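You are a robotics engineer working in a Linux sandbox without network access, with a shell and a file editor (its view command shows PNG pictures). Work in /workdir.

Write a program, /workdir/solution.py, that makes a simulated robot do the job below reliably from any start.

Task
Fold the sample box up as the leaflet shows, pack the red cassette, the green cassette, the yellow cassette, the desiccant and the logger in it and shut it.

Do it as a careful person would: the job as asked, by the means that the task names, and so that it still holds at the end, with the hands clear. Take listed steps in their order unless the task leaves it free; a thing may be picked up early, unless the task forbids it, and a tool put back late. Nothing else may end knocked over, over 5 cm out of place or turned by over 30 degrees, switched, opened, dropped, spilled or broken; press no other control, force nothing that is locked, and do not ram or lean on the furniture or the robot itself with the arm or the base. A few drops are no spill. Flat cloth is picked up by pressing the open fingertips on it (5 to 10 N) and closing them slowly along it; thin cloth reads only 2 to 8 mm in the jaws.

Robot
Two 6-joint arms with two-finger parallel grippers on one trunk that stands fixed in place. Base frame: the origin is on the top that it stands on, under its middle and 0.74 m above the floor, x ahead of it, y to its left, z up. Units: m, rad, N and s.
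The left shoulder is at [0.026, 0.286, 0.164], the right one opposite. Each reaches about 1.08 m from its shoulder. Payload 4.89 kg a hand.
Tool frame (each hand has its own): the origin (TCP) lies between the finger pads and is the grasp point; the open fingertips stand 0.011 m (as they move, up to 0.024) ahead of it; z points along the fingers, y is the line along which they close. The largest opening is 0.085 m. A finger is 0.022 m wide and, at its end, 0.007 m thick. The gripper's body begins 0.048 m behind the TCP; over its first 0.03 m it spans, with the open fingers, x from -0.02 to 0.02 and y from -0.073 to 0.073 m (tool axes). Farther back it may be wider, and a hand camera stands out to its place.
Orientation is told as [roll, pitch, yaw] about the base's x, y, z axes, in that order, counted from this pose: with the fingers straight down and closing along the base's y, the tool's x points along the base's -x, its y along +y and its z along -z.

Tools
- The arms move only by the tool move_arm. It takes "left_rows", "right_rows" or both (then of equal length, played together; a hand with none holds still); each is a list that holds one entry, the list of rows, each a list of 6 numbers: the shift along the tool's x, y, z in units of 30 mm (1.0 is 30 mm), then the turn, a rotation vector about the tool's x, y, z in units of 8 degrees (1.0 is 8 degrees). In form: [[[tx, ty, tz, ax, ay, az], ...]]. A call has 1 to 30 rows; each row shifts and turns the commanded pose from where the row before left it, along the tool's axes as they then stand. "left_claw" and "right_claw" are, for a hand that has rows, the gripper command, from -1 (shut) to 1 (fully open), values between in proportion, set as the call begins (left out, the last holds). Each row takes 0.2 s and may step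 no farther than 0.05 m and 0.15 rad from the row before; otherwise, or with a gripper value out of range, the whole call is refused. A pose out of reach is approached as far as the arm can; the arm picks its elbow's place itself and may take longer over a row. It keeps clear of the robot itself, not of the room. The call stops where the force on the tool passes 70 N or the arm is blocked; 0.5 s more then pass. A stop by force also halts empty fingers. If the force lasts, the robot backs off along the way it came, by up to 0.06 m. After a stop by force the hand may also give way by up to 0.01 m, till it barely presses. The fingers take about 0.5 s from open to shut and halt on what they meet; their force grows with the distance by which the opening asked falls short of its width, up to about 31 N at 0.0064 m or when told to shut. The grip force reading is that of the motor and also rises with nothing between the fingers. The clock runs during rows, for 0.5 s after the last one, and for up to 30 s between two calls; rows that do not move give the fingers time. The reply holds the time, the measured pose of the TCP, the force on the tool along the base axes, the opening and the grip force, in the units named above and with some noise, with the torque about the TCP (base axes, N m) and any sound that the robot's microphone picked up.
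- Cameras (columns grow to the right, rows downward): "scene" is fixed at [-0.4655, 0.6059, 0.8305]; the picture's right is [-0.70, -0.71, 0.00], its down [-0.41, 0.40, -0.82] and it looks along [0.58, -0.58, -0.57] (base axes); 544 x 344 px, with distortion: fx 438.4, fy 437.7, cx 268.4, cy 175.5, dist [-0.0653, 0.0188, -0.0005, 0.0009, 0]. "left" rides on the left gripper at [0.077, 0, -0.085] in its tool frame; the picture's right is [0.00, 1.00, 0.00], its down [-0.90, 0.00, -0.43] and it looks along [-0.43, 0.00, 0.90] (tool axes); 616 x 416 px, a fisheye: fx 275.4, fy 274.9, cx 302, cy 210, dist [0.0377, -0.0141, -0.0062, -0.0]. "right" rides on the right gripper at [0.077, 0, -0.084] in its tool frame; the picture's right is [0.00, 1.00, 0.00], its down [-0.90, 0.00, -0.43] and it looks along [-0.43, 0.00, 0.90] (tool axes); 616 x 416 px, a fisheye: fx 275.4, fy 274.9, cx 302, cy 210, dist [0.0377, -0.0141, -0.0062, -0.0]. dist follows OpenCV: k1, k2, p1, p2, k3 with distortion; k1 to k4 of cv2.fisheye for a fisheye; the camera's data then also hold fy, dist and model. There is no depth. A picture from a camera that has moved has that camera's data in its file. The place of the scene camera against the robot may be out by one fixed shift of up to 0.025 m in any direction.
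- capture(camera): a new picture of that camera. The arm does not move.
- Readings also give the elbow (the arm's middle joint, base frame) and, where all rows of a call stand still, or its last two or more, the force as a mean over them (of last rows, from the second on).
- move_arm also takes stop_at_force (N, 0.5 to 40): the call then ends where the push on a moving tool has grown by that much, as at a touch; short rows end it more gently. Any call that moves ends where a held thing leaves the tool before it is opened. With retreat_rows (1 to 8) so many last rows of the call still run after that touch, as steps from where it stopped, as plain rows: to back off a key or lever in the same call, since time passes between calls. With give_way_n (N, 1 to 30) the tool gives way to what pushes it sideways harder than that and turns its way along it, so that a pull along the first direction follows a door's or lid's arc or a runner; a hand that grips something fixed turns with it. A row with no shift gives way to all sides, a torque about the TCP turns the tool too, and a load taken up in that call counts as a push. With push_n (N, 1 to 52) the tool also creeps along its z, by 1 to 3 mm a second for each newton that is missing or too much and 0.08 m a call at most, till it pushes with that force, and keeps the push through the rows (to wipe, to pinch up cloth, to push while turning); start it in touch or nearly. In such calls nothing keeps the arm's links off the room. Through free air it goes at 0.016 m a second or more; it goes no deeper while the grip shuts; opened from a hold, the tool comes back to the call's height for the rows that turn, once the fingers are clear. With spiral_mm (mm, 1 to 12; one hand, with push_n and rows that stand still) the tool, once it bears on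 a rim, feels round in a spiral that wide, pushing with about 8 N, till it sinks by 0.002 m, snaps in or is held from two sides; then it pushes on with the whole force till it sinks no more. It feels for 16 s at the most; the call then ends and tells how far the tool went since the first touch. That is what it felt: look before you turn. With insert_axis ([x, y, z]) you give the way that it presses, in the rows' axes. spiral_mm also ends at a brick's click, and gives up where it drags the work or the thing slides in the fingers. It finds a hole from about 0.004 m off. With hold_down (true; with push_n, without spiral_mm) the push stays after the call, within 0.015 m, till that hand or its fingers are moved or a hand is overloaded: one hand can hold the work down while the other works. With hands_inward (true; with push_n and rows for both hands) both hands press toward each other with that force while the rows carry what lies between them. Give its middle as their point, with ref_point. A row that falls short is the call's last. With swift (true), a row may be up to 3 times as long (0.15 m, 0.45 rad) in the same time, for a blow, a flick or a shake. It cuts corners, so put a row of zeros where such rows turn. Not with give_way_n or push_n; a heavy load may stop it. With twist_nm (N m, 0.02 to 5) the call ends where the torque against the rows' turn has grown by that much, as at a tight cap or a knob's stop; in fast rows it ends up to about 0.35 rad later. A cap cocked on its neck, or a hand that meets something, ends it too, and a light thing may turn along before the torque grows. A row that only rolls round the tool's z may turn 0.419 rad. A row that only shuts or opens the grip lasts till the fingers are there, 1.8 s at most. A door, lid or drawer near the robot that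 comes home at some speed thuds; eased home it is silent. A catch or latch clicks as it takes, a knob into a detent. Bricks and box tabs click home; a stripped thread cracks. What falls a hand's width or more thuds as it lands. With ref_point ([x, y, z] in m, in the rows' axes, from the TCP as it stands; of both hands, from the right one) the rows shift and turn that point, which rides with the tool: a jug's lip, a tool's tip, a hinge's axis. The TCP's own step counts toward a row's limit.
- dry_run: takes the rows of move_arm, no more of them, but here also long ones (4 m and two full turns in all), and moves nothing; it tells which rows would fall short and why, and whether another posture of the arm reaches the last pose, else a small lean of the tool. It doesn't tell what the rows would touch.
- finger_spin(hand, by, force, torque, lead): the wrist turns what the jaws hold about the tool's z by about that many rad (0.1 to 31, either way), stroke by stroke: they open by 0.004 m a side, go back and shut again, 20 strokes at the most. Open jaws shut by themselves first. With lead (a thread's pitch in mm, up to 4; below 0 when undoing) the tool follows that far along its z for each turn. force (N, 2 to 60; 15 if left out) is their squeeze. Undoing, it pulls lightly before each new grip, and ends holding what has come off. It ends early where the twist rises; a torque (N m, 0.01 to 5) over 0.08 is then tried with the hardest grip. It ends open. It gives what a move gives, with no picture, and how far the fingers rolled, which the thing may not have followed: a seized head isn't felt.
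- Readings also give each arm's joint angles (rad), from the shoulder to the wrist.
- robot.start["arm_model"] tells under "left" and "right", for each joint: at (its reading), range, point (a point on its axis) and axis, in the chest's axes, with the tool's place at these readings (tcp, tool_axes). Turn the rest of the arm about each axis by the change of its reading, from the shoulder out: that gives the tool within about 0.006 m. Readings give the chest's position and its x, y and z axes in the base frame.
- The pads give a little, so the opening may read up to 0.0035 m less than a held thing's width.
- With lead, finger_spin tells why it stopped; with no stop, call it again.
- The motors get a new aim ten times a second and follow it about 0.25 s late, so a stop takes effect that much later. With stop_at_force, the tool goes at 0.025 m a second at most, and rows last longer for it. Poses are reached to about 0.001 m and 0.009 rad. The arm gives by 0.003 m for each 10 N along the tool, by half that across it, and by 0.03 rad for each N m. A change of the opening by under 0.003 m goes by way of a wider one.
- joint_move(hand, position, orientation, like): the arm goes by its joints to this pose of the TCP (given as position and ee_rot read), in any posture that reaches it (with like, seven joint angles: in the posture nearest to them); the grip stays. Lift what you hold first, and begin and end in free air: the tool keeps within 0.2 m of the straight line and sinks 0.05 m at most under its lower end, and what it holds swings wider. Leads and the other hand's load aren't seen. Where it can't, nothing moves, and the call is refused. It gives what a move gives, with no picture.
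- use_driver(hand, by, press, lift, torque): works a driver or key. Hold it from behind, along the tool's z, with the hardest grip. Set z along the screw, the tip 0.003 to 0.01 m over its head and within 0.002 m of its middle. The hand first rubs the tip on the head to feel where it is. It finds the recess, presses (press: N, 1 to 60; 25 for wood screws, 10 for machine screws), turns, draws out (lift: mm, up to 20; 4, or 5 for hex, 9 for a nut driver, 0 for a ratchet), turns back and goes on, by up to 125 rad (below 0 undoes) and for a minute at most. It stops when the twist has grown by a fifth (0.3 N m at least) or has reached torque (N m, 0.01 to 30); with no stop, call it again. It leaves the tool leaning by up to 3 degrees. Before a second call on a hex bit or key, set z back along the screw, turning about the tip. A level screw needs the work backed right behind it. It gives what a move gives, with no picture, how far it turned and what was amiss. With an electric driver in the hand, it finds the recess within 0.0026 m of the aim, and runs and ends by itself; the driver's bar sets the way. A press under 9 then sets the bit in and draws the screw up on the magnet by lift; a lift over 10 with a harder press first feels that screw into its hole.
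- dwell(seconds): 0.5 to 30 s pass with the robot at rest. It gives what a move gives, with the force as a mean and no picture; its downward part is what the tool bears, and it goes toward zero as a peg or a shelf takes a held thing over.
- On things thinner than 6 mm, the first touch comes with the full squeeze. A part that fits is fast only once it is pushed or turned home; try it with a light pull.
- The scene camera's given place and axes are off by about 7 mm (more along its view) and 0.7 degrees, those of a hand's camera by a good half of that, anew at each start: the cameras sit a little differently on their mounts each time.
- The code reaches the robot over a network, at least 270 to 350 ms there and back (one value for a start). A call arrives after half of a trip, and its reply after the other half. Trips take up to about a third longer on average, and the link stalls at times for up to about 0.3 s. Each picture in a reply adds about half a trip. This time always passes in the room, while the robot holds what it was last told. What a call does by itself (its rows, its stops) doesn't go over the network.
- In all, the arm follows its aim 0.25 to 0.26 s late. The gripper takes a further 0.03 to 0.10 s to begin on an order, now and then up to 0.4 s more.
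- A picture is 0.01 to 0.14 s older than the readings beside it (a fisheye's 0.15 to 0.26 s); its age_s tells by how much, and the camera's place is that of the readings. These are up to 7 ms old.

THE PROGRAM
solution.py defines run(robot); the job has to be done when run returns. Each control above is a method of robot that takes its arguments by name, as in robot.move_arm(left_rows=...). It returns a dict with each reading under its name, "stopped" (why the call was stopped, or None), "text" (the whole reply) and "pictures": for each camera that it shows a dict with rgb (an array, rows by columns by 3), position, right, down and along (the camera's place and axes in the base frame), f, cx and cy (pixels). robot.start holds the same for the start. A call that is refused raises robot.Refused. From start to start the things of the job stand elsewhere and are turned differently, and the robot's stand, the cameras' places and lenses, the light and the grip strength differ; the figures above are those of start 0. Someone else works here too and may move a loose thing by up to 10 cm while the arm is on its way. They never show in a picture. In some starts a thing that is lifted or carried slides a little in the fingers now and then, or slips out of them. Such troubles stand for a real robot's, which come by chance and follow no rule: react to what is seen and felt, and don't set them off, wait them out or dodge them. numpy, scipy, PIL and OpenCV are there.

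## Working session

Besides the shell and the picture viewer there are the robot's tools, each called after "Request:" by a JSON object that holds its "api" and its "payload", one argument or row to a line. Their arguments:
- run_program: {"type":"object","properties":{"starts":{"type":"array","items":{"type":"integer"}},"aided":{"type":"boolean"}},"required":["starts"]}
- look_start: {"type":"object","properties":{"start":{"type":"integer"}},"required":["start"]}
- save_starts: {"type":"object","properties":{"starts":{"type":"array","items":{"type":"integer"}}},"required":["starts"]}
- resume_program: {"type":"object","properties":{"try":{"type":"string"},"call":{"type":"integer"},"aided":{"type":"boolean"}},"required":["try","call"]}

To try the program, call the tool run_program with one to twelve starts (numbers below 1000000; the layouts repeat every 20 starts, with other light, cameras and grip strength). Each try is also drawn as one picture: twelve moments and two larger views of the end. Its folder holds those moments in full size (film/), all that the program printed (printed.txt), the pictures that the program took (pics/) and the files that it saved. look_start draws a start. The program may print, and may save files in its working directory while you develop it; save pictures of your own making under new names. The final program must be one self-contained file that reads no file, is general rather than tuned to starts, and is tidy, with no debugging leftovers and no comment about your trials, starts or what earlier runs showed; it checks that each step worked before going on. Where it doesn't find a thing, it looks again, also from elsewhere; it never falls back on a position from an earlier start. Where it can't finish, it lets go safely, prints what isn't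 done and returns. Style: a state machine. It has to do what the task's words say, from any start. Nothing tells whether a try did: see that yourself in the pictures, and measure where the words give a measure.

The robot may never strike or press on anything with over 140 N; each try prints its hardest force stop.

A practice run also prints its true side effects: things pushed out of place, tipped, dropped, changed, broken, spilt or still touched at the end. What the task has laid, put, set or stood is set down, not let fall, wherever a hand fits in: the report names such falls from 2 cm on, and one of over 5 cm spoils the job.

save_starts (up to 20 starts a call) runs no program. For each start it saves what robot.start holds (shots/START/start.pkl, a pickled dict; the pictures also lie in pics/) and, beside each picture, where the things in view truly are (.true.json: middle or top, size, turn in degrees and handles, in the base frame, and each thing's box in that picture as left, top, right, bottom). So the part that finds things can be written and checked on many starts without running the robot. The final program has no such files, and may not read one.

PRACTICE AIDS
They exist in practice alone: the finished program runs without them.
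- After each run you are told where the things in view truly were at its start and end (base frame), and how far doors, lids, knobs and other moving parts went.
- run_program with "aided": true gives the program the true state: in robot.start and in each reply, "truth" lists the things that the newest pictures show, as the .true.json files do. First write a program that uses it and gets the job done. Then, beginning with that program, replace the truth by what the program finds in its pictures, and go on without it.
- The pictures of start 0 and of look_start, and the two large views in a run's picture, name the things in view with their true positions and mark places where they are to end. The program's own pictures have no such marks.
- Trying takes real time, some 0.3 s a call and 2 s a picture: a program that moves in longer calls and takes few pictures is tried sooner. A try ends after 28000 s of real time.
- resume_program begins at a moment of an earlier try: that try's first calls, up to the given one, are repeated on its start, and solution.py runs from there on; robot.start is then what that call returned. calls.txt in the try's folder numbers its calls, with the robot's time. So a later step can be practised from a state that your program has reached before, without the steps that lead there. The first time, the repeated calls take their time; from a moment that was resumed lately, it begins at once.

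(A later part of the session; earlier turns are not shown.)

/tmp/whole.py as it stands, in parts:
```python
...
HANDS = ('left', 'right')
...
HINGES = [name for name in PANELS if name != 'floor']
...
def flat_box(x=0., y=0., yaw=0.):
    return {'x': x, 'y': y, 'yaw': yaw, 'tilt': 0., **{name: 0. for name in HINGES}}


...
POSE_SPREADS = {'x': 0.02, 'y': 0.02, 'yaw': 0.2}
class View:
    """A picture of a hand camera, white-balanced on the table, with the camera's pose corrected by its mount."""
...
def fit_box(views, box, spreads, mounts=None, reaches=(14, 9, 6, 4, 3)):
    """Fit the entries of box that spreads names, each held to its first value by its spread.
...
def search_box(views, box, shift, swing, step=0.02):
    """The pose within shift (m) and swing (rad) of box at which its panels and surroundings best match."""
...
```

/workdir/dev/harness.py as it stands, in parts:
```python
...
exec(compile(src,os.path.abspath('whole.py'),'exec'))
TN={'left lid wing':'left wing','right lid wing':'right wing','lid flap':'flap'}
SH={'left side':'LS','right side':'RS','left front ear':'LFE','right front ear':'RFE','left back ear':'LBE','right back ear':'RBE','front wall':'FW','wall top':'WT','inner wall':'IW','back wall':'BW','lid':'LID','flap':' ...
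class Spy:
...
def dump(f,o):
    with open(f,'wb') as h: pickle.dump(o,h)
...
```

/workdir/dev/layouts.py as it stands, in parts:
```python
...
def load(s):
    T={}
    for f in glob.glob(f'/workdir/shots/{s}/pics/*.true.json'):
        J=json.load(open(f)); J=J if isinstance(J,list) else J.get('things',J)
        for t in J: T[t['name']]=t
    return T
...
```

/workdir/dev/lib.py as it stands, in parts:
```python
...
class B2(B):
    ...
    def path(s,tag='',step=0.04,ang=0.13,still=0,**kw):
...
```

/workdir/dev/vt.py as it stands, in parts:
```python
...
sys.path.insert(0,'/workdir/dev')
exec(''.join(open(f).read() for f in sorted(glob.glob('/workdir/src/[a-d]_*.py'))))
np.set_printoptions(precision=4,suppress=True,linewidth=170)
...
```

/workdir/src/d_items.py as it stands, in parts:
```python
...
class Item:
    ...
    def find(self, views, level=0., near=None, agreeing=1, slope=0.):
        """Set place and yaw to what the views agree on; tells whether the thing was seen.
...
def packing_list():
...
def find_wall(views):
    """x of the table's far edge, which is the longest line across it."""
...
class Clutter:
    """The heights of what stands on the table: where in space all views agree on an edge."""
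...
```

View /workdir/runs/074_start64/film.png

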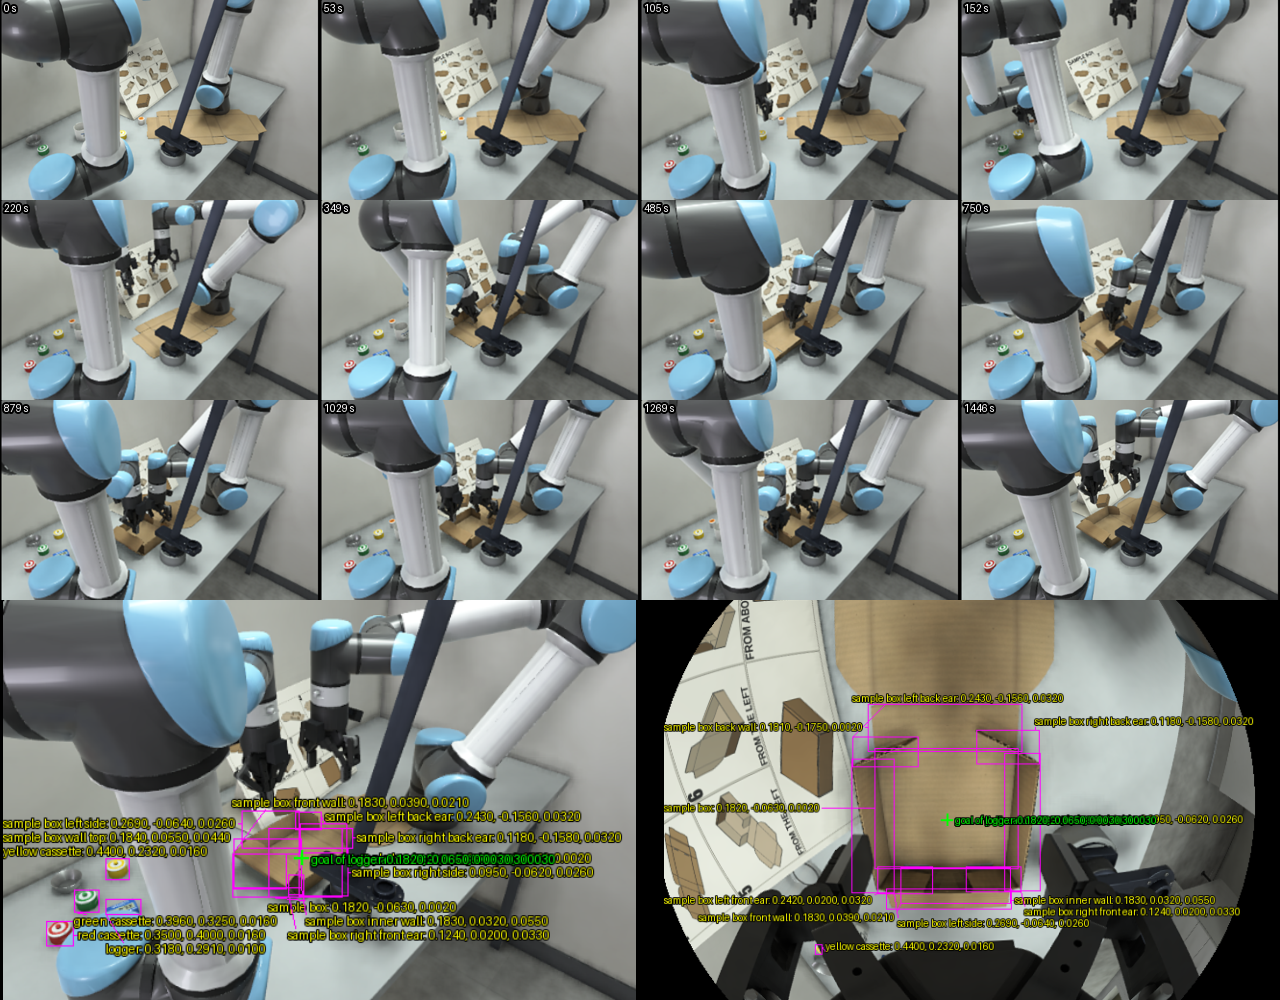

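```bash
cd /workdir; python - <<'E'
import re
L=[l.split() for l in open('runs/074_start64/calls.txt')]
print(' '.join(f"{l[0]}:{l[1]}{'C' if l[3]=='capture' else ''}" for l in L[215:400]))
E
ls runs/074_start64/pics | grep png | tr '\n' ' '; cat runs/074_start64/pics/003_right.json
```

```text
216:518.2 217:521.3 218:524.8 219:526.9 220:527.2C 221:527.8C 222:532.3 223:535.6 224:538.1 225:538.5C 226:542.8 227:546.4 228:548.9 229:551.0 230:553.9 231:556.0 232:557.8 233:561.9 234:568.2 235:570.7 236:572.0 237:575.3 238:578.8 239:580.8 240:581.2C 241:581.8C 242:583.8 243:585.3 244:587.6 245:589.9 246:591.4 247:591.8C 248:592.3C 249:596.8 250:600.2 251:602.7 252:603.2C 253:607.4 254:611.0 255:613.5 256:615.5 257:618.5 258:621.4 259:625.0 260:627.5 261:629.6 262:631.0 263:634.0 264:636.8 265:640.5 266:643.0 267:645.1 268:646.5 269:649.4 270:652.3 271:655.9 272:658.4 273:660.5 274:663.4 275:666.3 276:669.9 277:672.5 278:674.6 279:677.6 280:680.5 281:684.1 282:686.7 283:688.8 284:691.7 285:694.8 286:698.5 287:701.6 288:704.7 289:706.8 290:707.2C 291:707.7C 292:712.1 293:715.4 294:718.0 295:718.3C 296:722.7 297:726.3 298:728.7 299:730.8 300:733.7 301:736.6 302:740.2 303:742.9 304:745.0 305:747.8 306:749.9 307:751.8 308:755.9 309:762.2 310:764.7 311:766.1 312:769.4 313:772.8 314:774.9 315:775.3C 316:775.9C 317:779.9 318:781.3 319:784.1 320:784.5C 321:788.4 322:790.7 323:796.8 324:798.7 325:800.4 326:802.1 327:803.7 328:806.0 329:807.4 330:808.9 331:810.6 332:812.9 333:815.0 334:816.9 335:818.5 336:821.0 337:823.1 338:825.2 339:827.5 340:830.1 341:832.2 342:834.3 343:836.6 344:839.1 345:841.2 346:843.3 347:845.6 348:848.1 349:850.2 350:852.1 351:853.8 352:855.1 353:857.8 354:859.2 355:861.9 356:863.0 357:865.6 358:867.0 359:869.9 360:871.0 361:873.8 362:875.2 363:878.1 364:879.2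 365:881.9 366:883.3 367:886.2 368:887.3 369:888.6 370:891.4 371:894.7 372:897.8 373:900.9 374:903.0 375:903.4C 376:904.0C 377:908.3 378:912.2 379:915.0 380:916.9 381:918.8 382:920.7 383:924.2 384:927.3 385:929.2 386:929.6C 387:930.2C 388:934.0 389:935.4 390:938.3 391:938.7C 392:943.1 393:946.1 394:948.9 395:950.2 396:951.6 397:952.9 398:955.0 399:956.6 400:958.3
000_left.png 000_right.png 000_scene.png 003_right.png 006_right.png 008_right.png 012_left.png 015_left.png 017_left.png 020_left.png 022_left.png 025_left.png 027_left.png 030_left.png 032_left.png 035_left.png 038_left.png 043_left.png 061_left.png 079_left.png 097_left.png 116_left.png 117_right.png 126_left.png 131_left.png 132_right.png 137_left.png 154_left.png 155_right.png 165_left.png 166_right.png 172_right.png 188_left.png 189_right.png 199_left.png 200_right.png 205_right.png 219_left.png 220_right.png 230_left.png 231_right.png 241_left.png 242_right.png 247_left.png 261_left.png 262_right.png 266_left.png 283_left.png 284_right.png 290_left.png 291_right.png 296_left.png 336_left.png 337_right.png 342_left.png 363_left.png 364_right.png 368_left.png 426_left.png 427_right.png 438_left.png 439_right.png 443_left.png 502_left.png 503_right.png 507_left.png 566_left.png 567_right.png 571_left.png 630_left.png 631_right.png 635_left.png {"position": [0.1493, -0.1316, 0.291], "right": [-0.0001, 1.0, 0.0036], "down": [0.9827, -0.0007, 0.1853], "along": [0.1853, 0.0036, -0.9827], "f": 275.4, "cx": 302.0, "cy": 210.0, "fy": 274.9, "dist": [0.0377, -0.0141, -0.0062, -0.0], "model": "fisheye", "age_s": 0.185}
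```

```bash
cd /workdir; cat > dev/pv.py <<'E'
import sys,glob,cv2,numpy as np
run=glob.glob(f'/workdir/runs/{sys.argv[1]}*')[0]; ims=[]
for n in sys.argv[2:]:
    f=glob.glob(f'{run}/pics/{int(n):03d}_*.png')[0]; im=cv2.imread(f); im=cv2.resize(im,(616,416)); cv2.putText(im,f.split('/')[-1],(5,20),0,0.7,(0,0,255),2); ims.append(im)
while len(ims)%3: ims.append(ims[0]*0)
cv2.imwrite('/workdir/v/a.png',np.vstack([np.hstack(ims[i:i+3]) for i in range(0,len(ims),3)]))
E
python dev/pv.py 074_start64 261 266 283 284 290 336 363 364 426
```

```text
(no output)
```

View /workdir/v/a.png

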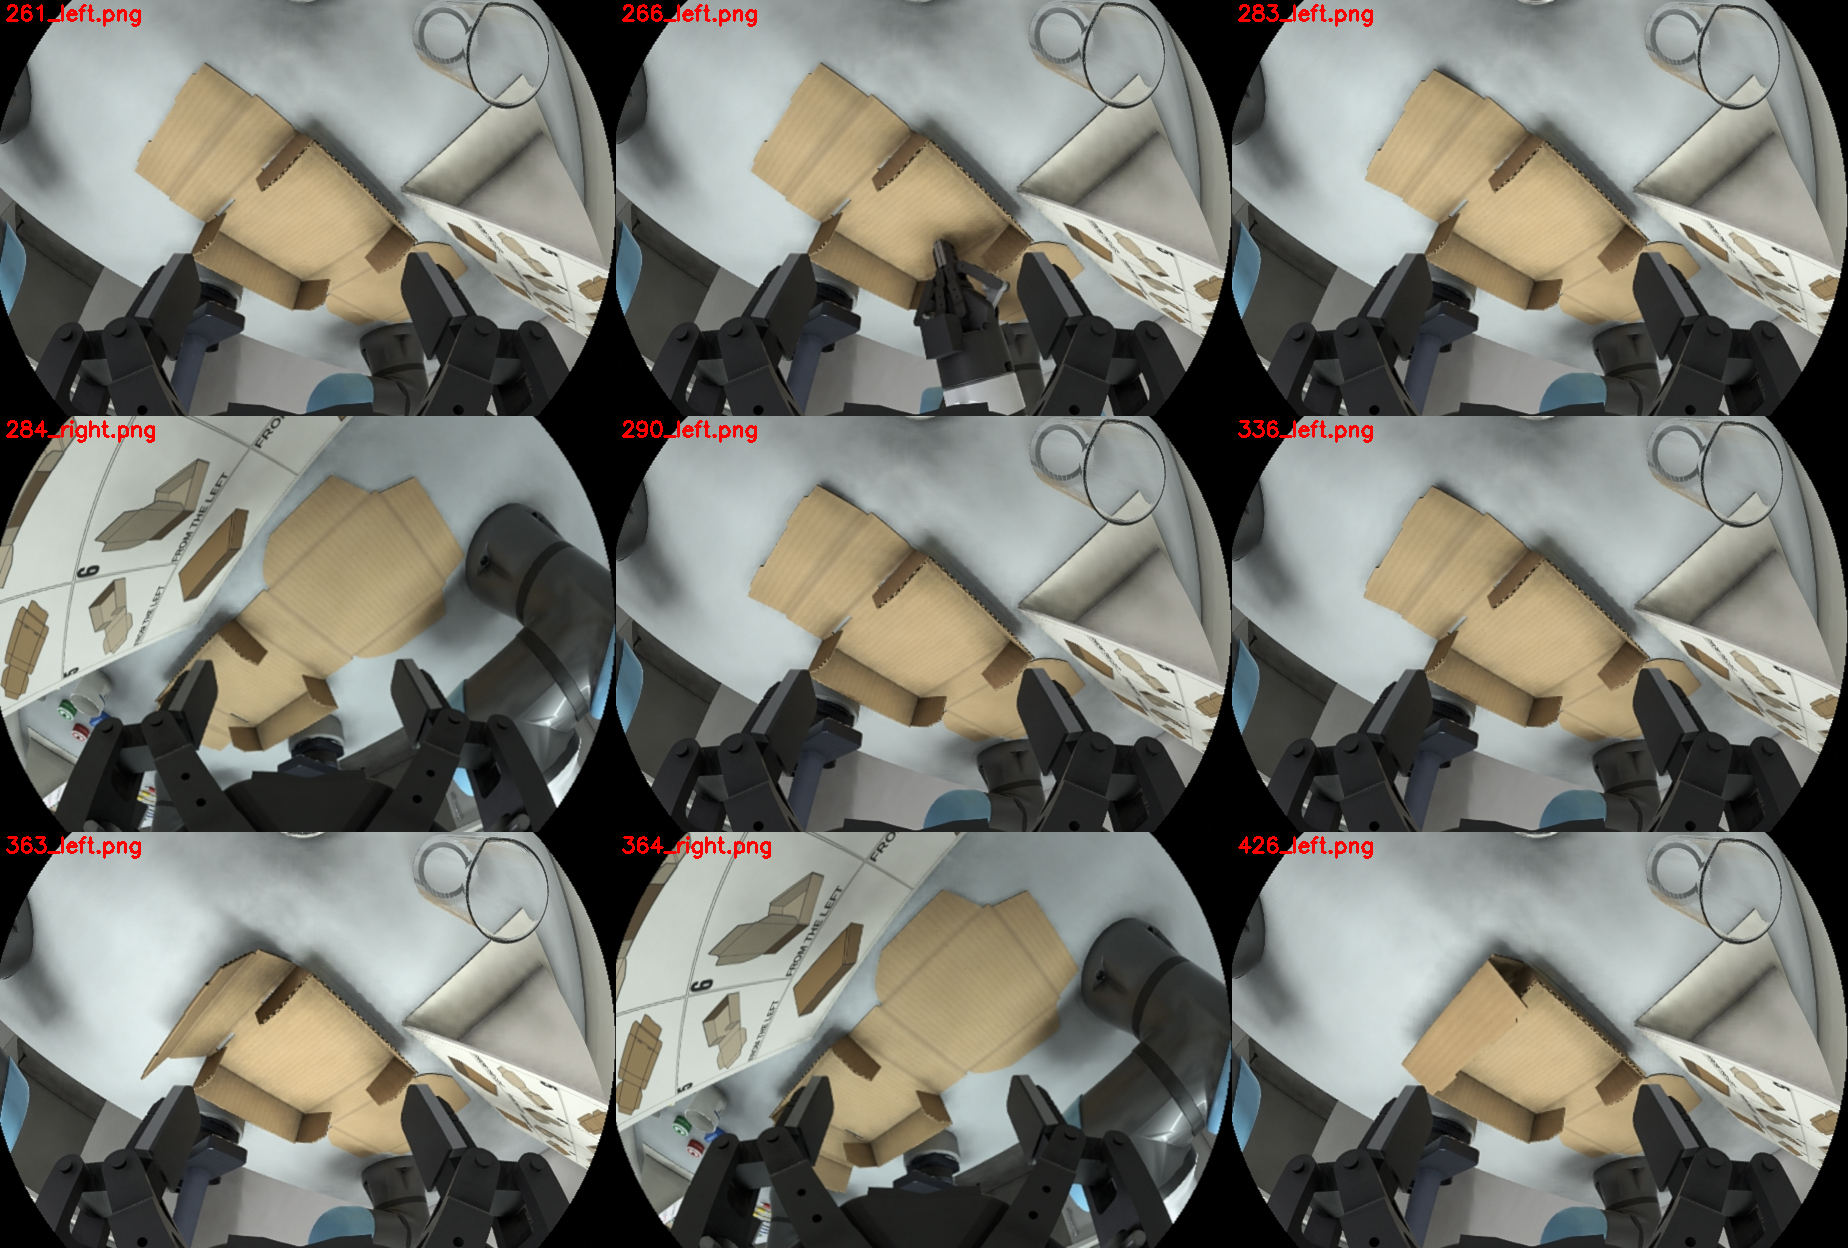

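```bash
cd /workdir; cat > dev/craft.py <<'E'
"""craft.py run state lastpic_left lastpic_right out [angles as name=deg ...]: a harness state from an unaided try's pictures"""
import sys,glob,json,pickle
exec(''.join(open(f).read() for f in sorted(glob.glob('/workdir/src/[a-d]_*.py'))))
from PIL import Image
run=glob.glob(f'/workdir/runs/{sys.argv[1]}*')[0]
mounts={h:np.zeros(6) for h in HANDS}
def V(f):
    p=json.load(open(f[:-4]+'.json')); p['rgb']=np.array(Image.open(f).convert('RGB')); h=f.split('_')[-1][:-4]
    return View(h,p,mounts[h])
fs=[f for f in sorted(glob.glob(run+'/pics/*.png')) if '/000_' not in f]
right=[V(f) for f in fs[:3]]; left=[V(f) for f in fs[3:6]]
box=search_box(left+right,flat_box(0.15,-0.12),0.22,np.pi); box,m,_=fit_box(left+right,box,POSE_SPREADS,mounts); print(m,mounts)
left+=[V(f) for f in fs[6:14]]; wall=find_wall(left[:7]); items=packing_list()
for i in items: i.find(left+right,agreeing=2)
cl=Clutter(left,wall,items)
SH={'LS':'left side','RS':'right side','LFE':'left front ear','RFE':'right front ear','LBE':'left back ear','RBE':'right back ear','FW':'front wall','WT':'wall top','IW':'inner wall','BW':'back wall','LID':'lid','FL':'flap','LW':'left wing','RW':'right wing','x':'x','y':'y'}
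box=flat_box(); box.update({SH[a.split('=')[0]]:float(a.split('=')[1]) for a in sys.argv[6:]})
vs=[V(glob.glob(f'{run}/pics/{int(n):03d}_*.png')[0]) for n in sys.argv[3:5]]
box=search_box(vs,box,0.02,0.1,0.01)
box,m,_=fit_box(vs,box,{**POSE_SPREADS,**{n:8. for n in HINGES if box[n]}}); print(m,{k:round(float(v),4) for k,v in box.items() if v})
d=dict(box=box,locked=box['inner wall']>80,working=[],items=[{k:v for k,v in vars(i).items() if k!='looks'} for i in items],clutter=vars(cl))
pickle.dump((sys.argv[2],0,d,dict(mounts=mounts)),open(sys.argv[5],'wb'))
E
A="x=0.165 y=-0.02 LS=72 RS=72 LFE=88 RFE=88 LBE=88 RBE=88"
python dev/craft.py 074_start64 raise_front_wall 261 262 /workdir/dev/st64.pkl $A
for p in "283 284" "290 291" "336 337"; do python dev/craft.py 074_start64 x $p /tmp/x.pkl $A FW=1 WT=3 IW=3 | tail -1; done;  python dev/craft.py 074_start64 x 363 364 /tmp/x.pkl $A FW=40 WT=15 IW=15 | tail -1
cat > solution.py <<'E'
import sys; sys.path.insert(0,'/workdir/dev')
def run(robot):
    import harness
    harness.dev(robot,resume='/workdir/dev/st64.pkl',stop='roll_front_wall')
E
```

```text
0.9246231155778895 {'left': array([ 0.00067903,  0.0037981 ,  0.01235403, -0.00191201,  0.00231072,
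        0.0078782 ]), 'right': array([ 0.00020459,  0.00430263, -0.00813224, -0.00430505,  0.00194871,
        0.00364225])}
0.9035294117647059 {'x': 0.1703, 'y': -0.0198, 'yaw': 0.0052, 'left side': 69.2704, 'left front ear': 88.0057, 'left back ear': 87.5433, 'right side': 66.9205, 'right front ear': 86.6203, 'right back ear': 89.1388}
0.8798076923076923 {'x': 0.1697, 'y': -0.0194, 'yaw': 0.0084, 'front wall': 1.8633, 'wall top': 6.2048, 'inner wall': 6.9639, 'left side': 69.5423, 'left front ear': 87.8201, 'left back ear': 87.7009, 'right side': 67.5433, 'right front ear': 86.6585, 'right back ear': 89.4225}
0.8902147971360382 {'x': 0.1698, 'y': -0.0197, 'yaw': 0.008, 'front wall': 2.5317, 'wall top': 5.3275, 'inner wall': 6.2072, 'left side': 69.2914, 'left front ear': 88.179, 'left back ear': 87.6229, 'right side': 66.6601, 'right front ear': 87.2135, 'right back ear': 89.4183}
0.8857142857142857 {'x': 0.1695, 'y': -0.0191, 'yaw': 0.0111, 'front wall': 2.2043, 'wall top': 6.5237, 'inner wall': 7.164, 'left side': 69.4533, 'left front ear': 88.442, 'left back ear': 87.6012, 'right side': 66.6519, 'right front ear': 86.7786, 'right back ear': 89.4223}
0.8581560283687943 {'x': 0.1705, 'y': -0.0181, 'yaw': 0.0151, 'front wall': 42.571, 'wall top': 15.3239, 'inner wall': 13.343, 'left side': 69.1071, 'left front ear': 88.1891, 'left back ear': 87.4738, 'right side': 67.2778, 'right front ear': 86.3715, 'right back ear': 88.6946}
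```

Request:
{"api": "resume_program", "payload": {
  "try": "074_start64",
  "call": 221,
  "aided": true
}}

```text
start 64: the program ran to its end; ended at 582 s after 20 calls; force stops 0; side effects: none; picture: runs/075_start64/film.png
truly, at the start (base frame, m): sample box middle [0.066, -0.204, 0.002], turned 135.0 degrees; red cassette middle [0.115, 0.13, 0.016], turned -46.0 degrees; sample box inside top [0.065, -0.206, 0.003], turned 135.0 degrees; green cassette middle [0.396, 0.325, 0.016], turned -2.0 degrees; yellow cassette middle [0.235, 0.053, 0.016], turned 36.0 degrees; desiccant middle [0.243, -0.073, 0.015], turned 76.0 degrees; logger middle [0.203, 0.183, 0.01], turned 169.0 degrees; leaflet middle [0.405, -0.261, 0.133], turned -83.0 degrees; salt pot middle [0.359, 0.165, 0.03], turned -79.0 degrees; spare beaker middle [0.418, 0.045, 0.048], turned -93.0 degrees; weighing dish middle [0.479, 0.325, 0.012], turned -95.0 degrees; sample box left front ear middle [0.221, -0.199, 0.002], turned to -0.0 degrees (shut 90.0, open 0.0); sample box inner wall middle [0.184, -0.085, 0.002], turned to -0.0 degrees (shut 90.0, open 0.0); sample box wall top middle [0.165, -0.105, 0.002], turned to -0.0 degrees (shut 90.0, open 0.0); sample box front wall middle [0.145, -0.125, 0.002], turned to -0.0 degrees (shut 90.0, open 0.0); sample box left side middle [0.142, -0.279, 0.002], turned to -0.0 degrees (shut 90.0, open 0.0)
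truly, at the end (base frame, m): sample box middle [0.171, -0.02, 0.002], turned -180.0 degrees; red cassette middle [0.35, 0.4, 0.016], turned -44.0 degrees; sample box inside top [0.171, -0.022, 0.003], turned -180.0 degrees; green cassette middle [0.396, 0.325, 0.016], turned -2.0 degrees; yellow cassette middle [0.44, 0.232, 0.016], turned 35.0 degrees; desiccant middle [0.461, 0.15, 0.015], turned 46.0 degrees; logger middle [0.318, 0.291, 0.01], turned 75.0 degrees; sample box left front ear middle [0.233, 0.064, 0.035], turned to 87.7 degrees (shut 90.0, open 0.0); sample box inner wall middle [0.17, 0.113, 0.067], turned to 3.2 degrees (shut 90.0, open 0.0); leaflet middle [0.406, -0.26, 0.133], turned -83.0 degrees; sample box wall top middle [0.17, 0.102, 0.041], turned to 16.5 degrees (shut 90.0, open 0.0); sample box left side middle [0.261, -0.02, 0.025], turned to 68.9 degrees (shut 90.0, open 0.0); sample box front wall middle [0.17, 0.084, 0.02], turned to 46.9 degrees (shut 90.0, open 0.0); sample box left lid wing middle [0.269, -0.241, 0.002], turned to 0.1 degrees (shut 90.0, open 0.0); sample box left back ear middle [0.236, -0.104, 0.035], turned to 88.4 degrees (shut 90.0, open 0.0); salt pot middle [0.359, 0.165, 0.03], turned -79.0 degrees
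truly, parts that move: sample box left front ear turns from 90 (shut) to 0 (open) degrees: -0 at the start, -0 to 161.6 on the way, 87.7 at the end; sample box inner wall turns from 90 (shut) to 0 (open) degrees: -0 at the start, -0 to 13 on the way, 3.2 at the end; sample box wall top turns from 90 (shut) to 0 (open) degrees: -0 at the start, -0 to 27.9 on the way, 16.5 at the end; sample box front wall turns from 90 (shut) to 0 (open) degrees: -0 at the start, -0 to 95.5 on the way, 46.9 at the end; sample box left side turns from 90 (shut) to 0 (open) degrees: -0 at the start, -0 to 131 on the way, 68.9 at the end; sample box right front ear turns from 90 (shut) to 0 (open) degrees: -0 at the start, -0 to 165.4 on the way, 90 at the end; sample box right side turns from 90 (shut) to 0 (open) degrees: 0 at the start, 0 to 129 on the way, 67.6 at the end; sample box back wall turns from 90 (shut) to 0 (open) degrees: -0 at the start, -0 to 0.5 on the way, 0.2 at the end
```

```bash
cd /workdir; cut -c1-210 runs/075_start64/moves.txt; for r in runs/071_*; do echo $r; grep "raise_front_wall" $r/moves.txt | grep -v come_down | cut -c1-190 | sed 's/LBE=[0-9]* //;s/LFE=[0-9]* //;s/LS=[0-9]* //;s/RFE=[0-9]* //;s/RBE=[0-9]* //;s/RS=[0-9]* //;s/raise_front_wall//' | sed -n 2,9p; done | head -70
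```

```text
== raise_front_wall
#1 hold.come_down r -0.7 -44.2 74.4 F 0 0 0 o0.2  | B(171,-20,0) LBE=88 LFE=88 LS=68 RBE=88 RFE=90 RS=67
#2 come_down.feel_to r 0.3 -43.5 13.0 F 0 0 1 o0.2  | B(171,-20,0) LBE=88 LFE=88 LS=68 RBE=88 RFE=90 RS=67
#3 raise_front_wall.hold r 0.1 -43.5 4.7 F -4 -2 32 o0.2  | B(171,-20,0) LBE=88 LFE=88 LS=68 RBE=88 RFE=90 RS=67
#5 lift_edge.come_down l -9.5 209.8 74.9 F 0 0 0 o0.0  | B(171,-19,0) LBE=88 LS=68 RBE=88 RFE=90 RS=67
#6 come_down.feel_to l -10.4 209.7 8.3 F 0 0 0 o0.0  | B(171,-19,0) LBE=88 LS=68 RBE=88 RFE=90 RS=67
#7 raise_front_wall.lift_edge l -9.8 209.1 -0.2 F -2 1 4 o0.0  | B(171,-19,0) LBE=88 LS=68 RBE=88 RFE=90 RS=67
#8 raise_front_wall.lift_edge l -10.0 201.8 -0.1 F 1 8 5 o0.0  | B(171,-19,0) LBE=88 LS=68 RBE=88 RFE=90 RS=67
#9 raise_front_wall.lift_edge l -10.0 186.8 51.6 F -1 6 2 o0.0  | B(171,-20,0) FW=17 IW=13 LBE=88 LS=68 RBE=88 RFE=90 RS=67 WT=14
#10 raise_front_wall l -9.3 166.5 45.3 F 0 0 -2 o0.0  | B(171,-20,0) FW=4 LBE=88 LS=68 RBE=88 RFE=90 RS=67 WT=12
#11 raise_front_wall l -10.1 213.5 36.2 F 0 -1 -1 o0.0  | B(171,-20,0) FW=4 LBE=88 LS=68 RBE=88 RFE=90 RS=67 WT=12
#12 raise_front_wall l -14.9 209.0 3.7 F 0 0 0 o0.0  | B(171,-20,0) FW=4 LBE=88 LS=68 RBE=88 RFE=90 RS=67 WT=12
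#13 raise_front_wall l -12.9 63.0 81.7 F 1 1 0 o0.0  | B(171,-20,0) FW=96 IW=8 LBE=88 LFE=107 LS=69 RBE=88 RFE=107 WT=28
#14 raise_front_wall l -14.4 193.6 70.8 F 1 0 0 o0.0  | B(171,-20,0) FW=47 IW=3 LBE=88 LS=69 RBE=88 RFE=90 RS=68 WT=16
#15 raise_front_wall.lift_off r -0.7 -44.0 12.4 F 0 0 0 o0.2  | B(171,-20,0) FW=47 IW=3 LBE=88 LS=69 RBE=88 RFE=90 RS=68 WT=16
#16 look.stand_back l 95.2 96.9 168.8 F -1 -1 0 o0.0  | B(171,-20,0) FW=47 IW=3 LBE=88 LFE=88 LS=69 RBE=88 RFE=90 RS=68
#17 look.stand_back r 96.4 -197.5 176.6 F 0 -1 -1 o0.2  | B(171,-20,0) FW=47 IW=3 LBE=88 LFE=88 LS=69 WT=16
#18 look.stand_back l 97.5 99.1 181.5 F -1 -1 0 o85.2  | B(171,-20,0) FW=47 IW=3 LBE=88 LFE=88 LS=69 WT=16
#18 look.stand_back r 98.6 -198.6 189.6 F 0 0 0 o85.2  | B(171,-20,0) FW=47 IW=3 LBE=88 LFE=88 LS=69 WT=16
runs/071_start21
#207 .hold r 0.5 -44.5 4.4 F -5 -3 31 o0.3  | B(171,-22,1) RS=66
#211 .lift_edge l -5.5 208.3 -0.0 F -2 3 5 o0.0  | B(171,-22,1) RS=66
#212 .lift_edge l -4.9 202.3 0.1 F 2 13 6 o0.0  | B(171,-22,1) RS=66
#213 .lift_edge l -5.6 187.0 49.6 F 1 6 2 o0.0  | B(171,-22,1) FW=16 IW=13 WT=14
#214  l -5.1 166.8 43.5 F -1 2 1 o0.0  | B(171,-22,1) FW=9 IW=15 WT=48
#215  l -6.5 212.0 34.8 F 0 0 0 o0.0  | B(171,-22,1) FW=2 IW=4 WT=22
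#216  l -9.3 207.6 1.6 F 0 0 0 o0.0  | B(171,-22,1) FW=2 IW=4 WT=22
#217  l -8.5 61.5 81.0 F 0 1 2 o0.0  | B(171,-22,1) FW=91 IW=10 WT=38
runs/071_start25
#236 .hold r -0.1 -43.9 4.6 F -5 -4 33 o0.1  | B(172,-21,0) RS=67
#240 .lift_edge l -7.0 209.5 -0.2 F 0 6 10 o0.0  | B(172,-20,0) RS=67
#241 .lift_edge l -7.1 201.7 -0.0 F 0 12 9 o0.0  | B(172,-20,0) RS=67
#242 .lift_edge l -8.2 186.9 50.4 F 0 0 -1 o0.0  | B(172,-20,0) RS=67
#245 .lift_edge l -9.4 207.7 -0.3 F 1 -1 3 o0.0  | B(173,-20,0) RS=67
#246 .lift_edge l -8.9 201.9 -0.1 F -1 12 12 o0.0  | B(173,-20,0) RS=67
#247 .lift_edge l -5.8 187.4 51.5 F -1 2 -1 o0.0  | B(173,-21,1) FW=20 IW=10 WT=11
#248  l -5.8 168.8 45.8 F 1 1 0 o0.0  | B(173,-21,1) FW=12 IW=12 WT=46
runs/071_start26
#174 .hold r 0.4 -45.4 4.4 F -6 -5 37 o0.0  | B(169,-19,0) RS=67
#178 .lift_edge l -6.0 208.2 -0.0 F -2 1 5 o0.0  | B(169,-19,0) RS=67
#179 .lift_edge l -6.2 202.2 0.1 F 0 13 10 o0.0  | B(169,-19,0) RS=67
#180 .lift_edge l -6.9 187.0 50.7 F 1 5 1 o0.0  | B(169,-19,0) FW=17 IW=12 WT=13
#181  l -6.4 166.3 45.1 F 1 2 1 o0.0  | B(169,-19,0) FW=9 IW=15 WT=49
#182  l -7.2 211.2 35.2 F 0 -1 0 o0.0  | B(169,-19,0) FW=4 IW=5 WT=23
#183  l -10.7 207.6 2.2 F 0 0 0 o0.0  | B(169,-19,0) FW=4 IW=5 WT=23
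#184  l -10.3 61.4 81.6 F 0 1 1 o0.0  | B(169,-19,0) FW=87 IW=12 WT=41
runs/071_start30
#226 .hold r 2.8 -42.9 4.3 F -3 -3 34 o0.0  | B(166,-18,0) RS=66
#230 .lift_edge l -6.0 207.5 -0.1 F -1 0 5 o0.0  | B(166,-18,0) RS=66
#231 .lift_edge l -5.8 202.1 -0.1 F 2 14 7 o0.0  | B(166,-18,0) RS=66
#232 .lift_edge l -6.2 186.1 52.4 F 1 4 0 o0.0  | B(166,-18,0) FW=19 IW=12 WT=13
#233  l -6.3 166.1 46.3 F -1 2 0 o0.0  | B(166,-18,0) FW=12 IW=13 WT=46
#234  l -6.8 211.2 35.8 F 0 0 0 o0.0  | B(166,-18,0) FW=6 IW=4 WT=22
#235  l -11.3 207.3 2.7 F 0 0 0 o0.0  | B(167,-18,0) FW=5 IW=4 WT=22
#236  l -10.6 58.8 82.7 F -1 0 2 o0.0  | B(167,-18,0) FW=91 IW=10 WT=37
runs/071_start34
#192 .hold r -0.5 -45.7 4.4 F -6 -5 36 o0.0  | B(171,-19,0) RS=67
#196 .lift_edge l -10.2 208.2 -0.0 F -1 2 4 o0.0  | B(172,-19,0) WT=1
#197 .lift_edge l -10.6 202.5 -0.0 F 1 14 7 o0.0  | B(172,-19,0) WT=1
#198 .lift_edge l -10.8 186.6 51.2 F 0 4 1 o0.0  | B(172,-19,0) FW=17 IW=13 WT=14
#199  l -10.1 166.3 45.8 F 1 3 1 o0.0  | B(172,-19,0) FW=10 IW=13 WT=49
#200  l -10.8 211.4 35.1 F 0 0 1 o0.0  | B(172,-19,0) FW=3 IW=4 WT=23
#201  l -15.0 207.6 2.4 F 0 0 0 o0.0  | B(172,-19,0) FW=3 IW=4 WT=23
#202  l -13.5 60.9 82.3 F 0 0 1 o0.0  | B(172,-19,0) FW=89 IW=10 WT=40
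runs/071_start35
#229 .hold r 0.2 -44.8 4.6 F -6 -7 35 o0.0  | B(172,-21,0) RS=67
#233 .lift_edge l -6.0 209.5 -0.2 F -1 0 5 o0.1  | B(172,-20,0) RS=67
#234 .lift_edge l -6.2 202.1 -0.1 F 0 11 6 o0.1  | B(172,-20,0) RS=67
#235 .lift_edge l -7.0 185.5 51.7 F 1 0 0 o0.1  | B(172,-20,0) FW=1 IW=-1 WT=-1
#238 .lift_edge l -6.7 208.8 -0.0 F 0 0 3 o0.1  | B(172,-20,0) FW=1 IW=-1 WT=-1
#239 .lift_edge l -6.7 202.2 -0.0 F -1 10 6 o0.1  | B(172,-20,0) FW=1 IW=-1 WT=-1
#240 .lift_edge l -7.7 186.0 50.9 F 0 0 0 o0.1  | B(173,-20,0) FW=1 IW=-1 RS=67
#243 .lift_edge l -8.2 209.9 -0.0 F -2 1 7 o0.1  | B(173,-20,0) FW=1 IW=-1 RS=67
runs/071_start37
#227 .hold r 1.6 -45.2 4.4 F -6 -5 36 o0.0  | B(171,-19,0) RS=67
#231 .lift_edge l -8.0 207.9 -0.0 F -2 1 5 o0.0  | B(171,-19,0) RS=67
#232 .lift_edge l -8.4 202.1 0.1 F 3 12 6 o0.0  | B(172,-19,0) RS=67
#233 .lift_edge l -8.1 185.6 51.6 F -1 5 2 o0.0  | B(171,-19,0) FW=17 IW=14 WT=15
#234  l -8.3 165.1 46.3 F 0 4 3 o0.0  | B(171,-19,0) FW=8 IW=13 WT=52
#235  l -8.1 210.6 35.5 F -1 0 0 o0.0  | B(171,-19,0) FW=3 IW=2 WT=24
#236  l -13.2 207.7 1.7 F 0 0 0 o0.0  | B(171,-19,0) FW=3 IW=2 WT=24
#237  l -10.8 61.1 83.1 F 0 0 2 o0.0  | B(172,-19,0) FW=89 IW=8 WT=40
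runs/071_start38
#182 .hold r 1.0 -43.9 4.6 F -7 -5 36 o0.3  | B(172,-19,0) RS=67
#186 .lift_edge l -7.6 208.6 -0.0 F -2 2 8 o0.0  | B(172,-18,0) RS=67
#187 .lift_edge l -8.5 201.9 -0.1 F -1 13 9 o0.0  | B(172,-18,0) RS=67
#188 .lift_edge l -8.4 186.4 51.0 F 0 4 1 o0.0  | B(172,-18,0) FW=17 IW=13 WT=14
#189  l -8.3 166.7 44.7 F 0 2 1 o0.0  | B(172,-18,0) FW=7 IW=14 WT=52
#190  l -8.8 212.5 34.6 F 0 0 -1 o0.0  | B(172,-18,0) FW=3 IW=3 WT=24
```

```bash
cd /workdir; grep "roll_front_wall" runs/073_start31/moves.txt | cut -c1-190 | head -14; for r in runs/071_*; do grep "roll_front_wall r" $r/moves.txt | head -1| cut -c1-120; done
A="x=0.165 y=-0.02 LS=72 RS=72 LFE=88 RFE=88 LBE=88 RBE=88"
python dev/craft.py 074_start64 roll_front_wall 363 364 /workdir/dev/st64r.pkl $A FW=40 WT=15 IW=15 | tail -1
cat > solution.py <<'E'
import sys; sys.path.insert(0,'/workdir/dev')
def run(robot):
    import harness
    robot.start=robot.start
    def hack(job):
        import harness as H
        old=job.pinch_roll
        def stop(f): raise H.Halt
        job.pinch_roll=stop
    harness.dev(robot,resume='/workdir/dev/st64r.pkl',stop='crease_back_wall',hack=hack)
E
sed -i '/robot.start=robot.start/d' solution.py
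```

```text
== roll_front_wall
#181 roll_front_wall.come_down r -0.0 -81.7 76.3 F 0 0 0 o85.3  | B(171,-18,1) IW=4 LBE=88 LFE=88 LS=68 RBE=89 RS=67 WT=23
#183 roll_front_wall r 2.2 -83.6 34.5 F -1 0 9 o88.2  | B(170,-18,1) IW=4 LBE=87 LFE=88 LS=92 RBE=89 RS=90
#185 roll_front_wall.come_down l 0.3 243.2 75.7 F -1 0 0 o50.3  | B(170,-18,1) FW=44 IW=4 LBE=87 LS=92 RBE=89 RS=90 WT=23
#187 roll_front_wall l 0.8 79.8 59.3 F 0 1 4 o50.3  | B(170,-18,1) FW=90 IW=14 LBE=87 LFE=90 LS=92 RBE=89 RFE=90 WT=68
#188 roll_front_wall l 0.9 72.4 47.9 F 2 -1 5 o51.1  | B(170,-18,1) FW=90 IW=26 LBE=87 LFE=90 LS=92 RBE=89 RFE=90 WT=73
#189 roll_front_wall l 0.7 71.3 37.9 F 0 0 4 o46.4  | B(170,-18,1) FW=90 IW=27 LBE=87 LFE=90 LS=92 RBE=89 RFE=90 WT=88
#190 roll_front_wall l 0.8 71.9 29.9 F -1 -2 6 o43.0  | B(170,-18,1) FW=90 IW=32 LBE=87 LFE=90 LS=92 RBE=89 RFE=90 WT=98
#191 roll_front_wall l 1.1 74.8 20.6 F 1 -1 3 o33.8  | B(170,-18,1) FW=90 IW=46 LBE=87 LFE=90 LS=92 RBE=89 RFE=90 WT=98
#192 roll_front_wall l 0.5 78.0 14.7 F -1 -3 3 o26.5  | B(171,-18,1) FW=90 IW=60 LBE=88 LFE=90 LS=92 RBE=89 RFE=90 WT=98
#193 roll_front_wall l -0.4 77.1 14.8 F -1 -8 9 o22.6  | B(171,-16,0) FW=89 IW=64 LBE=86 LFE=90 LS=92 RBE=87 RFE=90 WT=96
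#194 roll_front_wall.pinch_roll l -1.4 72.2 13.4 F 0 2 0 o32.4  | B(171,-16,0) FW=89 IW=53 LBE=86 LFE=90 RBE=87 RFE=90 RS=90 WT=95
#195 roll_front_wall.pinch_roll l -0.7 71.5 7.5 F 0 5 4 o32.4  | B(171,-16,0) FW=90 IW=55 LBE=86 LFE=90 LS=92 RBE=87 RFE=90 WT=96
#196 roll_front_wall.pinch_roll l 0.5 83.6 7.7 F 0 1 6 o9.3  | B(171,-22,1) FW=90 IW=110 LBE=92 LFE=90 LS=92 RBE=93 RFE=90 WT=70
#227 roll_front_wall r 5.5 -79.8 35.7 F 2 1 15 o87.2  | B(169,-21,0) IW=5 LBE=92 LFE=88 LS=92 RBE=92 RFE=90 RS=91
#261 roll_front_wall r -0.2 -82.3 34.8 F 0 -2 10 o88.0  | B(173,-20,1) IW=4 LBE=90 LFE=89 LS=91 RBE=91 RS=90
#194 roll_front_wall r 2.4 -83.0 34.4 F -2 1 7 o88.0  | B(169,-19,0) IW=6 LBE=89 LFE=89 LS=92 RBE=88 RS=91
#246 roll_front_wall r 5.5 -85.2 36.6 F -3 0 9 o87.2  | B(166,-19,0) IW=5 LBE=89 LFE=94 LS=90 RBE=86 RS=89
#212 roll_front_wall r 1.9 -83.4 34.7 F -2 0 8 o88.3  | B(171,-19,0) IW=4 LBE=90 LFE=88 LS=92 RBE=89 RS=91
#259 roll_front_wall r 0.5 -82.7 33.9 F -2 1 7 o88.0  | B(173,-20,1) IW=6 LBE=89 LFE=88 LS=91 RBE=88 RS=91
#247 roll_front_wall r 2.5 -82.5 34.5 F -1 1 7 o88.1  | B(171,-19,0) IW=3 LBE=88 LFE=88 LS=92 RBE=88 RS=90
#202 roll_front_wall r 1.5 -82.0 33.9 F -3 1 8 o88.2  | B(172,-18,0) IW=4 LBE=90 LFE=88 LS=91 RBE=88 RFE=90 RS=91
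#182 roll_front_wall r -1.1 -83.4 34.5 F 1 0 6 o88.0  | B(174,-20,1) IW=6 LBE=89 LFE=87 LS=91 RBE=89 RS=92
#242 roll_front_wall r -0.1 -83.5 34.4 F 3 -1 7 o88.3  | B(172,-19,1) IW=3 LBE=88 LFE=89 LS=92 RBE=88 RS=90
#229 roll_front_wall r 1.6 -81.8 34.1 F -2 0 6 o88.0  | B(172,-21,0) IW=5 LBE=90 LFE=88 LS=91 RBE=91 RS=91
#182 roll_front_wall r 0.9 -84.2 35.0 F -2 0 9 o88.1  | B(171,-20,0) IW=4 LBE=88 LFE=87 LS=91 RBE=89 RS=91
0.8581560283687943 {'x': 0.1705, 'y': -0.0181, 'yaw': 0.0151, 'front wall': 42.571, 'wall top': 15.3239, 'inner wall': 13.343, 'left side': 69.1071, 'left front ear': 88.1891, 'left back ear': 87.4738, 'right side': 67.2778, 'right front ear': 86.3715, 'right back ear': 88.6946}
```

Request:
{"api": "resume_program", "payload": {
  "try": "074_start64",
  "call": 316,
  "aided": true
}}

```text
start 64: the program ran to its end; ended at 809 s after 14 calls; force stops 0; side effects: sample box front is still touched; sample box inner is still touched; sample box right back ear is still touched; sample box left back ear is still touched; picture: runs/076_start64/film.png
truly, at the start (base frame, m): sample box middle [0.066, -0.204, 0.002], turned 135.0 degrees; red cassette middle [0.115, 0.13, 0.016], turned -46.0 degrees; sample box inside top [0.065, -0.206, 0.003], turned 135.0 degrees; green cassette middle [0.396, 0.325, 0.016], turned -2.0 degrees; yellow cassette middle [0.235, 0.053, 0.016], turned 36.0 degrees; desiccant middle [0.243, -0.073, 0.015], turned 76.0 degrees; logger middle [0.203, 0.183, 0.01], turned 169.0 degrees; leaflet middle [0.405, -0.261, 0.133], turned -83.0 degrees; salt pot middle [0.359, 0.165, 0.03], turned -79.0 degrees; spare beaker middle [0.418, 0.045, 0.048], turned -93.0 degrees; weighing dish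 middle [0.479, 0.325, 0.012], turned -95.0 degrees; sample box left front ear middle [0.221, -0.199, 0.002], turned to -0.0 degrees (shut 90.0, open 0.0); sample box inner wall middle [0.184, -0.085, 0.002], turned to -0.0 degrees (shut 90.0, open 0.0); sample box wall top middle [0.165, -0.105, 0.002], turned to -0.0 degrees (shut 90.0, open 0.0); sample box front wall middle [0.145, -0.125, 0.002], turned to -0.0 degrees (shut 90.0, open 0.0); sample box left side middle [0.142, -0.279, 0.002], turned to -0.0 degrees (shut 90.0, open 0.0)
truly, at the end (base frame, m): sample box middle [0.171, -0.016, 0.002], turned -179.0 degrees; red cassette middle [0.35, 0.4, 0.016], turned -44.0 degrees; sample box inside top [0.171, -0.018, 0.003], turned -179.0 degrees; green cassette middle [0.396, 0.325, 0.016], turned -2.0 degrees; yellow cassette middle [0.44, 0.232, 0.016], turned 35.0 degrees; desiccant middle [0.461, 0.15, 0.015], turned 46.0 degrees; logger middle [0.318, 0.291, 0.01], turned 75.0 degrees; sample box inner wall middle [0.17, 0.059, 0.034], turned to 133.2 degrees (shut 90.0, open 0.0); sample box front wall middle [0.17, 0.07, 0.027], turned to 90.6 degrees (shut 90.0, open 0.0); sample box wall top middle [0.17, 0.068, 0.055], turned to 28.5 degrees (shut 90.0, open 0.0); sample box right front ear middle [0.118, 0.066, 0.026], turned to 90.1 degrees (shut 90.0, open 0.0); sample box back wall middle [0.173, -0.128, 0.002], turned to 0.0 degrees (shut 90.0, open 0.0); sample box left front ear middle [0.222, 0.068, 0.026], turned to 90.1 degrees (shut 90.0, open 0.0); sample box left back ear middle [0.226, -0.1, 0.026], turned to 87.2 degrees (shut 90.0, open 0.0); sample box right back ear middle [0.119, -0.101, 0.026], turned to 87.5 degrees (shut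 90.0, open 0.0); sample box right side middle [0.09, -0.017, 0.027], turned to 90.5 degrees (shut 90.0, open 0.0)
truly, parts that move: sample box left front ear turns from 90 (shut) to 0 (open) degrees: -0 at the start, -0 to 91.1 on the way, 90.1 at the end; sample box inner wall turns from 90 (shut) to 0 (open) degrees: -0 at the start, -0.8 to 137.6 on the way, 133.2 at the end; sample box wall top turns from 90 (shut) to 0 (open) degrees: -0 at the start, -0 to 28.5 on the way, 28.5 at the end; sample box front wall turns from 90 (shut) to 0 (open) degrees: -0 at the start, -0.1 to 90.6 on the way, 90.6 at the end; sample box left side turns from 90 (shut) to 0 (open) degrees: -0 at the start, -0 to 92 on the way, 92 at the end; sample box left lid wing turns from 90 (shut) to 0 (open) degrees: 0.1 at the start, 0 to 0.1 on the way, 0 at the end; sample box left back ear turns from 90 (shut) to 0 (open) degrees: 88.5 at the start, 87.2 to 88.9 on the way, 87.2 at the end; sample box right back ear turns from 90 (shut) to 0 (open) degrees: 88.3 at the start, 87.5 to 89.2 on the way, 87.5 at the end
```

```bash
cd /workdir; cut -c1-200 runs/076_start64/moves.txt; python - <<'E'
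import pickle,glob
for f in sorted(glob.glob('/workdir/runs/076_start64/caps/*.pkl')):
    c=pickle.load(open(f,'rb')); print(f,[(n,t['now']) for n,t in c['T'].items() if 'now' in t])
E
```

```text
== roll_front_wall
#1 roll_front_wall.come_down r -1.2 -84.9 73.8 F 0 0 0 o85.1  | B(171,-18,1) IW=26 LBE=88 LFE=88 LS=68 RBE=88 RS=67
#2 come_down.feel_to r -1.0 -83.3 61.4 F 1 0 0 o85.1  | B(171,-18,1) IW=26 LBE=88 LFE=88 LS=68 RBE=88 RS=67
#3 roll_front_wall r 1.0 -82.9 33.9 F -3 0 8 o87.9  | B(170,-18,1) IW=26 LBE=88 LFE=88 LS=92 RBE=89 RS=92
#5 roll_front_wall.come_down l -2.5 242.8 76.6 F 0 0 0 o50.0  | B(170,-18,1) FW=40 IW=26 LBE=88 LS=92 RBE=88 RS=92 WT=6
#6 come_down.feel_to l 0.6 242.9 41.6 F 0 0 0 o50.0  | B(170,-18,1) FW=40 IW=26 LBE=88 LS=92 RBE=88 RS=92 WT=6
#7 roll_front_wall l -1.8 78.3 57.3 F 0 0 3 o51.3  | B(171,-18,1) FW=90 IW=69 LBE=88 LFE=90 LS=92 RBE=88 RFE=90 WT=21
#8 roll_front_wall l -1.7 71.8 45.6 F 0 0 4 o52.0  | B(171,-18,1) FW=90 IW=86 LBE=88 LFE=90 RBE=88 RFE=90 RS=92 WT=21
#9 roll_front_wall l -1.4 68.7 36.8 F -1 0 4 o47.2  | B(171,-18,1) FW=90 IW=100 LBE=88 LFE=90 RBE=88 RFE=90 RS=92 WT=20
#10 roll_front_wall l -2.1 71.3 27.5 F 1 0 2 o42.1  | B(171,-18,1) FW=86 IW=118 LBE=88 LFE=90 RBE=88 RFE=90 RS=92 WT=16
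#11 roll_front_wall l -1.3 72.7 18.4 F 0 1 0 o32.5  | B(171,-17,1) FW=89 IW=131 LBE=88 LFE=90 RBE=88 RFE=90 RS=92 WT=13
#12 roll_front_wall l -1.5 75.1 15.6 F 0 -1 1 o29.3 stopped in row 3 (left hand): the held thing left the tool | B(171,-18,1) FW=90 IW=134 LBE=89 LFE=90 RBE=89 RFE=90 RS=91 WT=16
#13 roll_front_wall l -1.0 76.1 14.7 F 0 -4 1 o26.6  | B(171,-17,1) FW=90 IW=138 LBE=88 LFE=90 RBE=88 RFE=90 RS=90 WT=16
#14 roll_front_wall l -1.3 77.5 12.7 F 0 -3 3 o20.1  | B(171,-16,1) FW=91 IW=134 LBE=87 LFE=90 RBE=88 RFE=90 RS=90 WT=28
/workdir/runs/076_start64/caps/4.pkl [('left front ear', 88.3), ('inner wall', 25.9), ('wall top', 6.5), ('left side', 91.9), ('left wing', 0.0), ('front wall', 40.4), ('left back ear', 88.5), ('right back ear', 88.5), ('back wall', 0.3), ('right side', 91.9), ('lid', -0.4), ('right wing', 0.1)]
```

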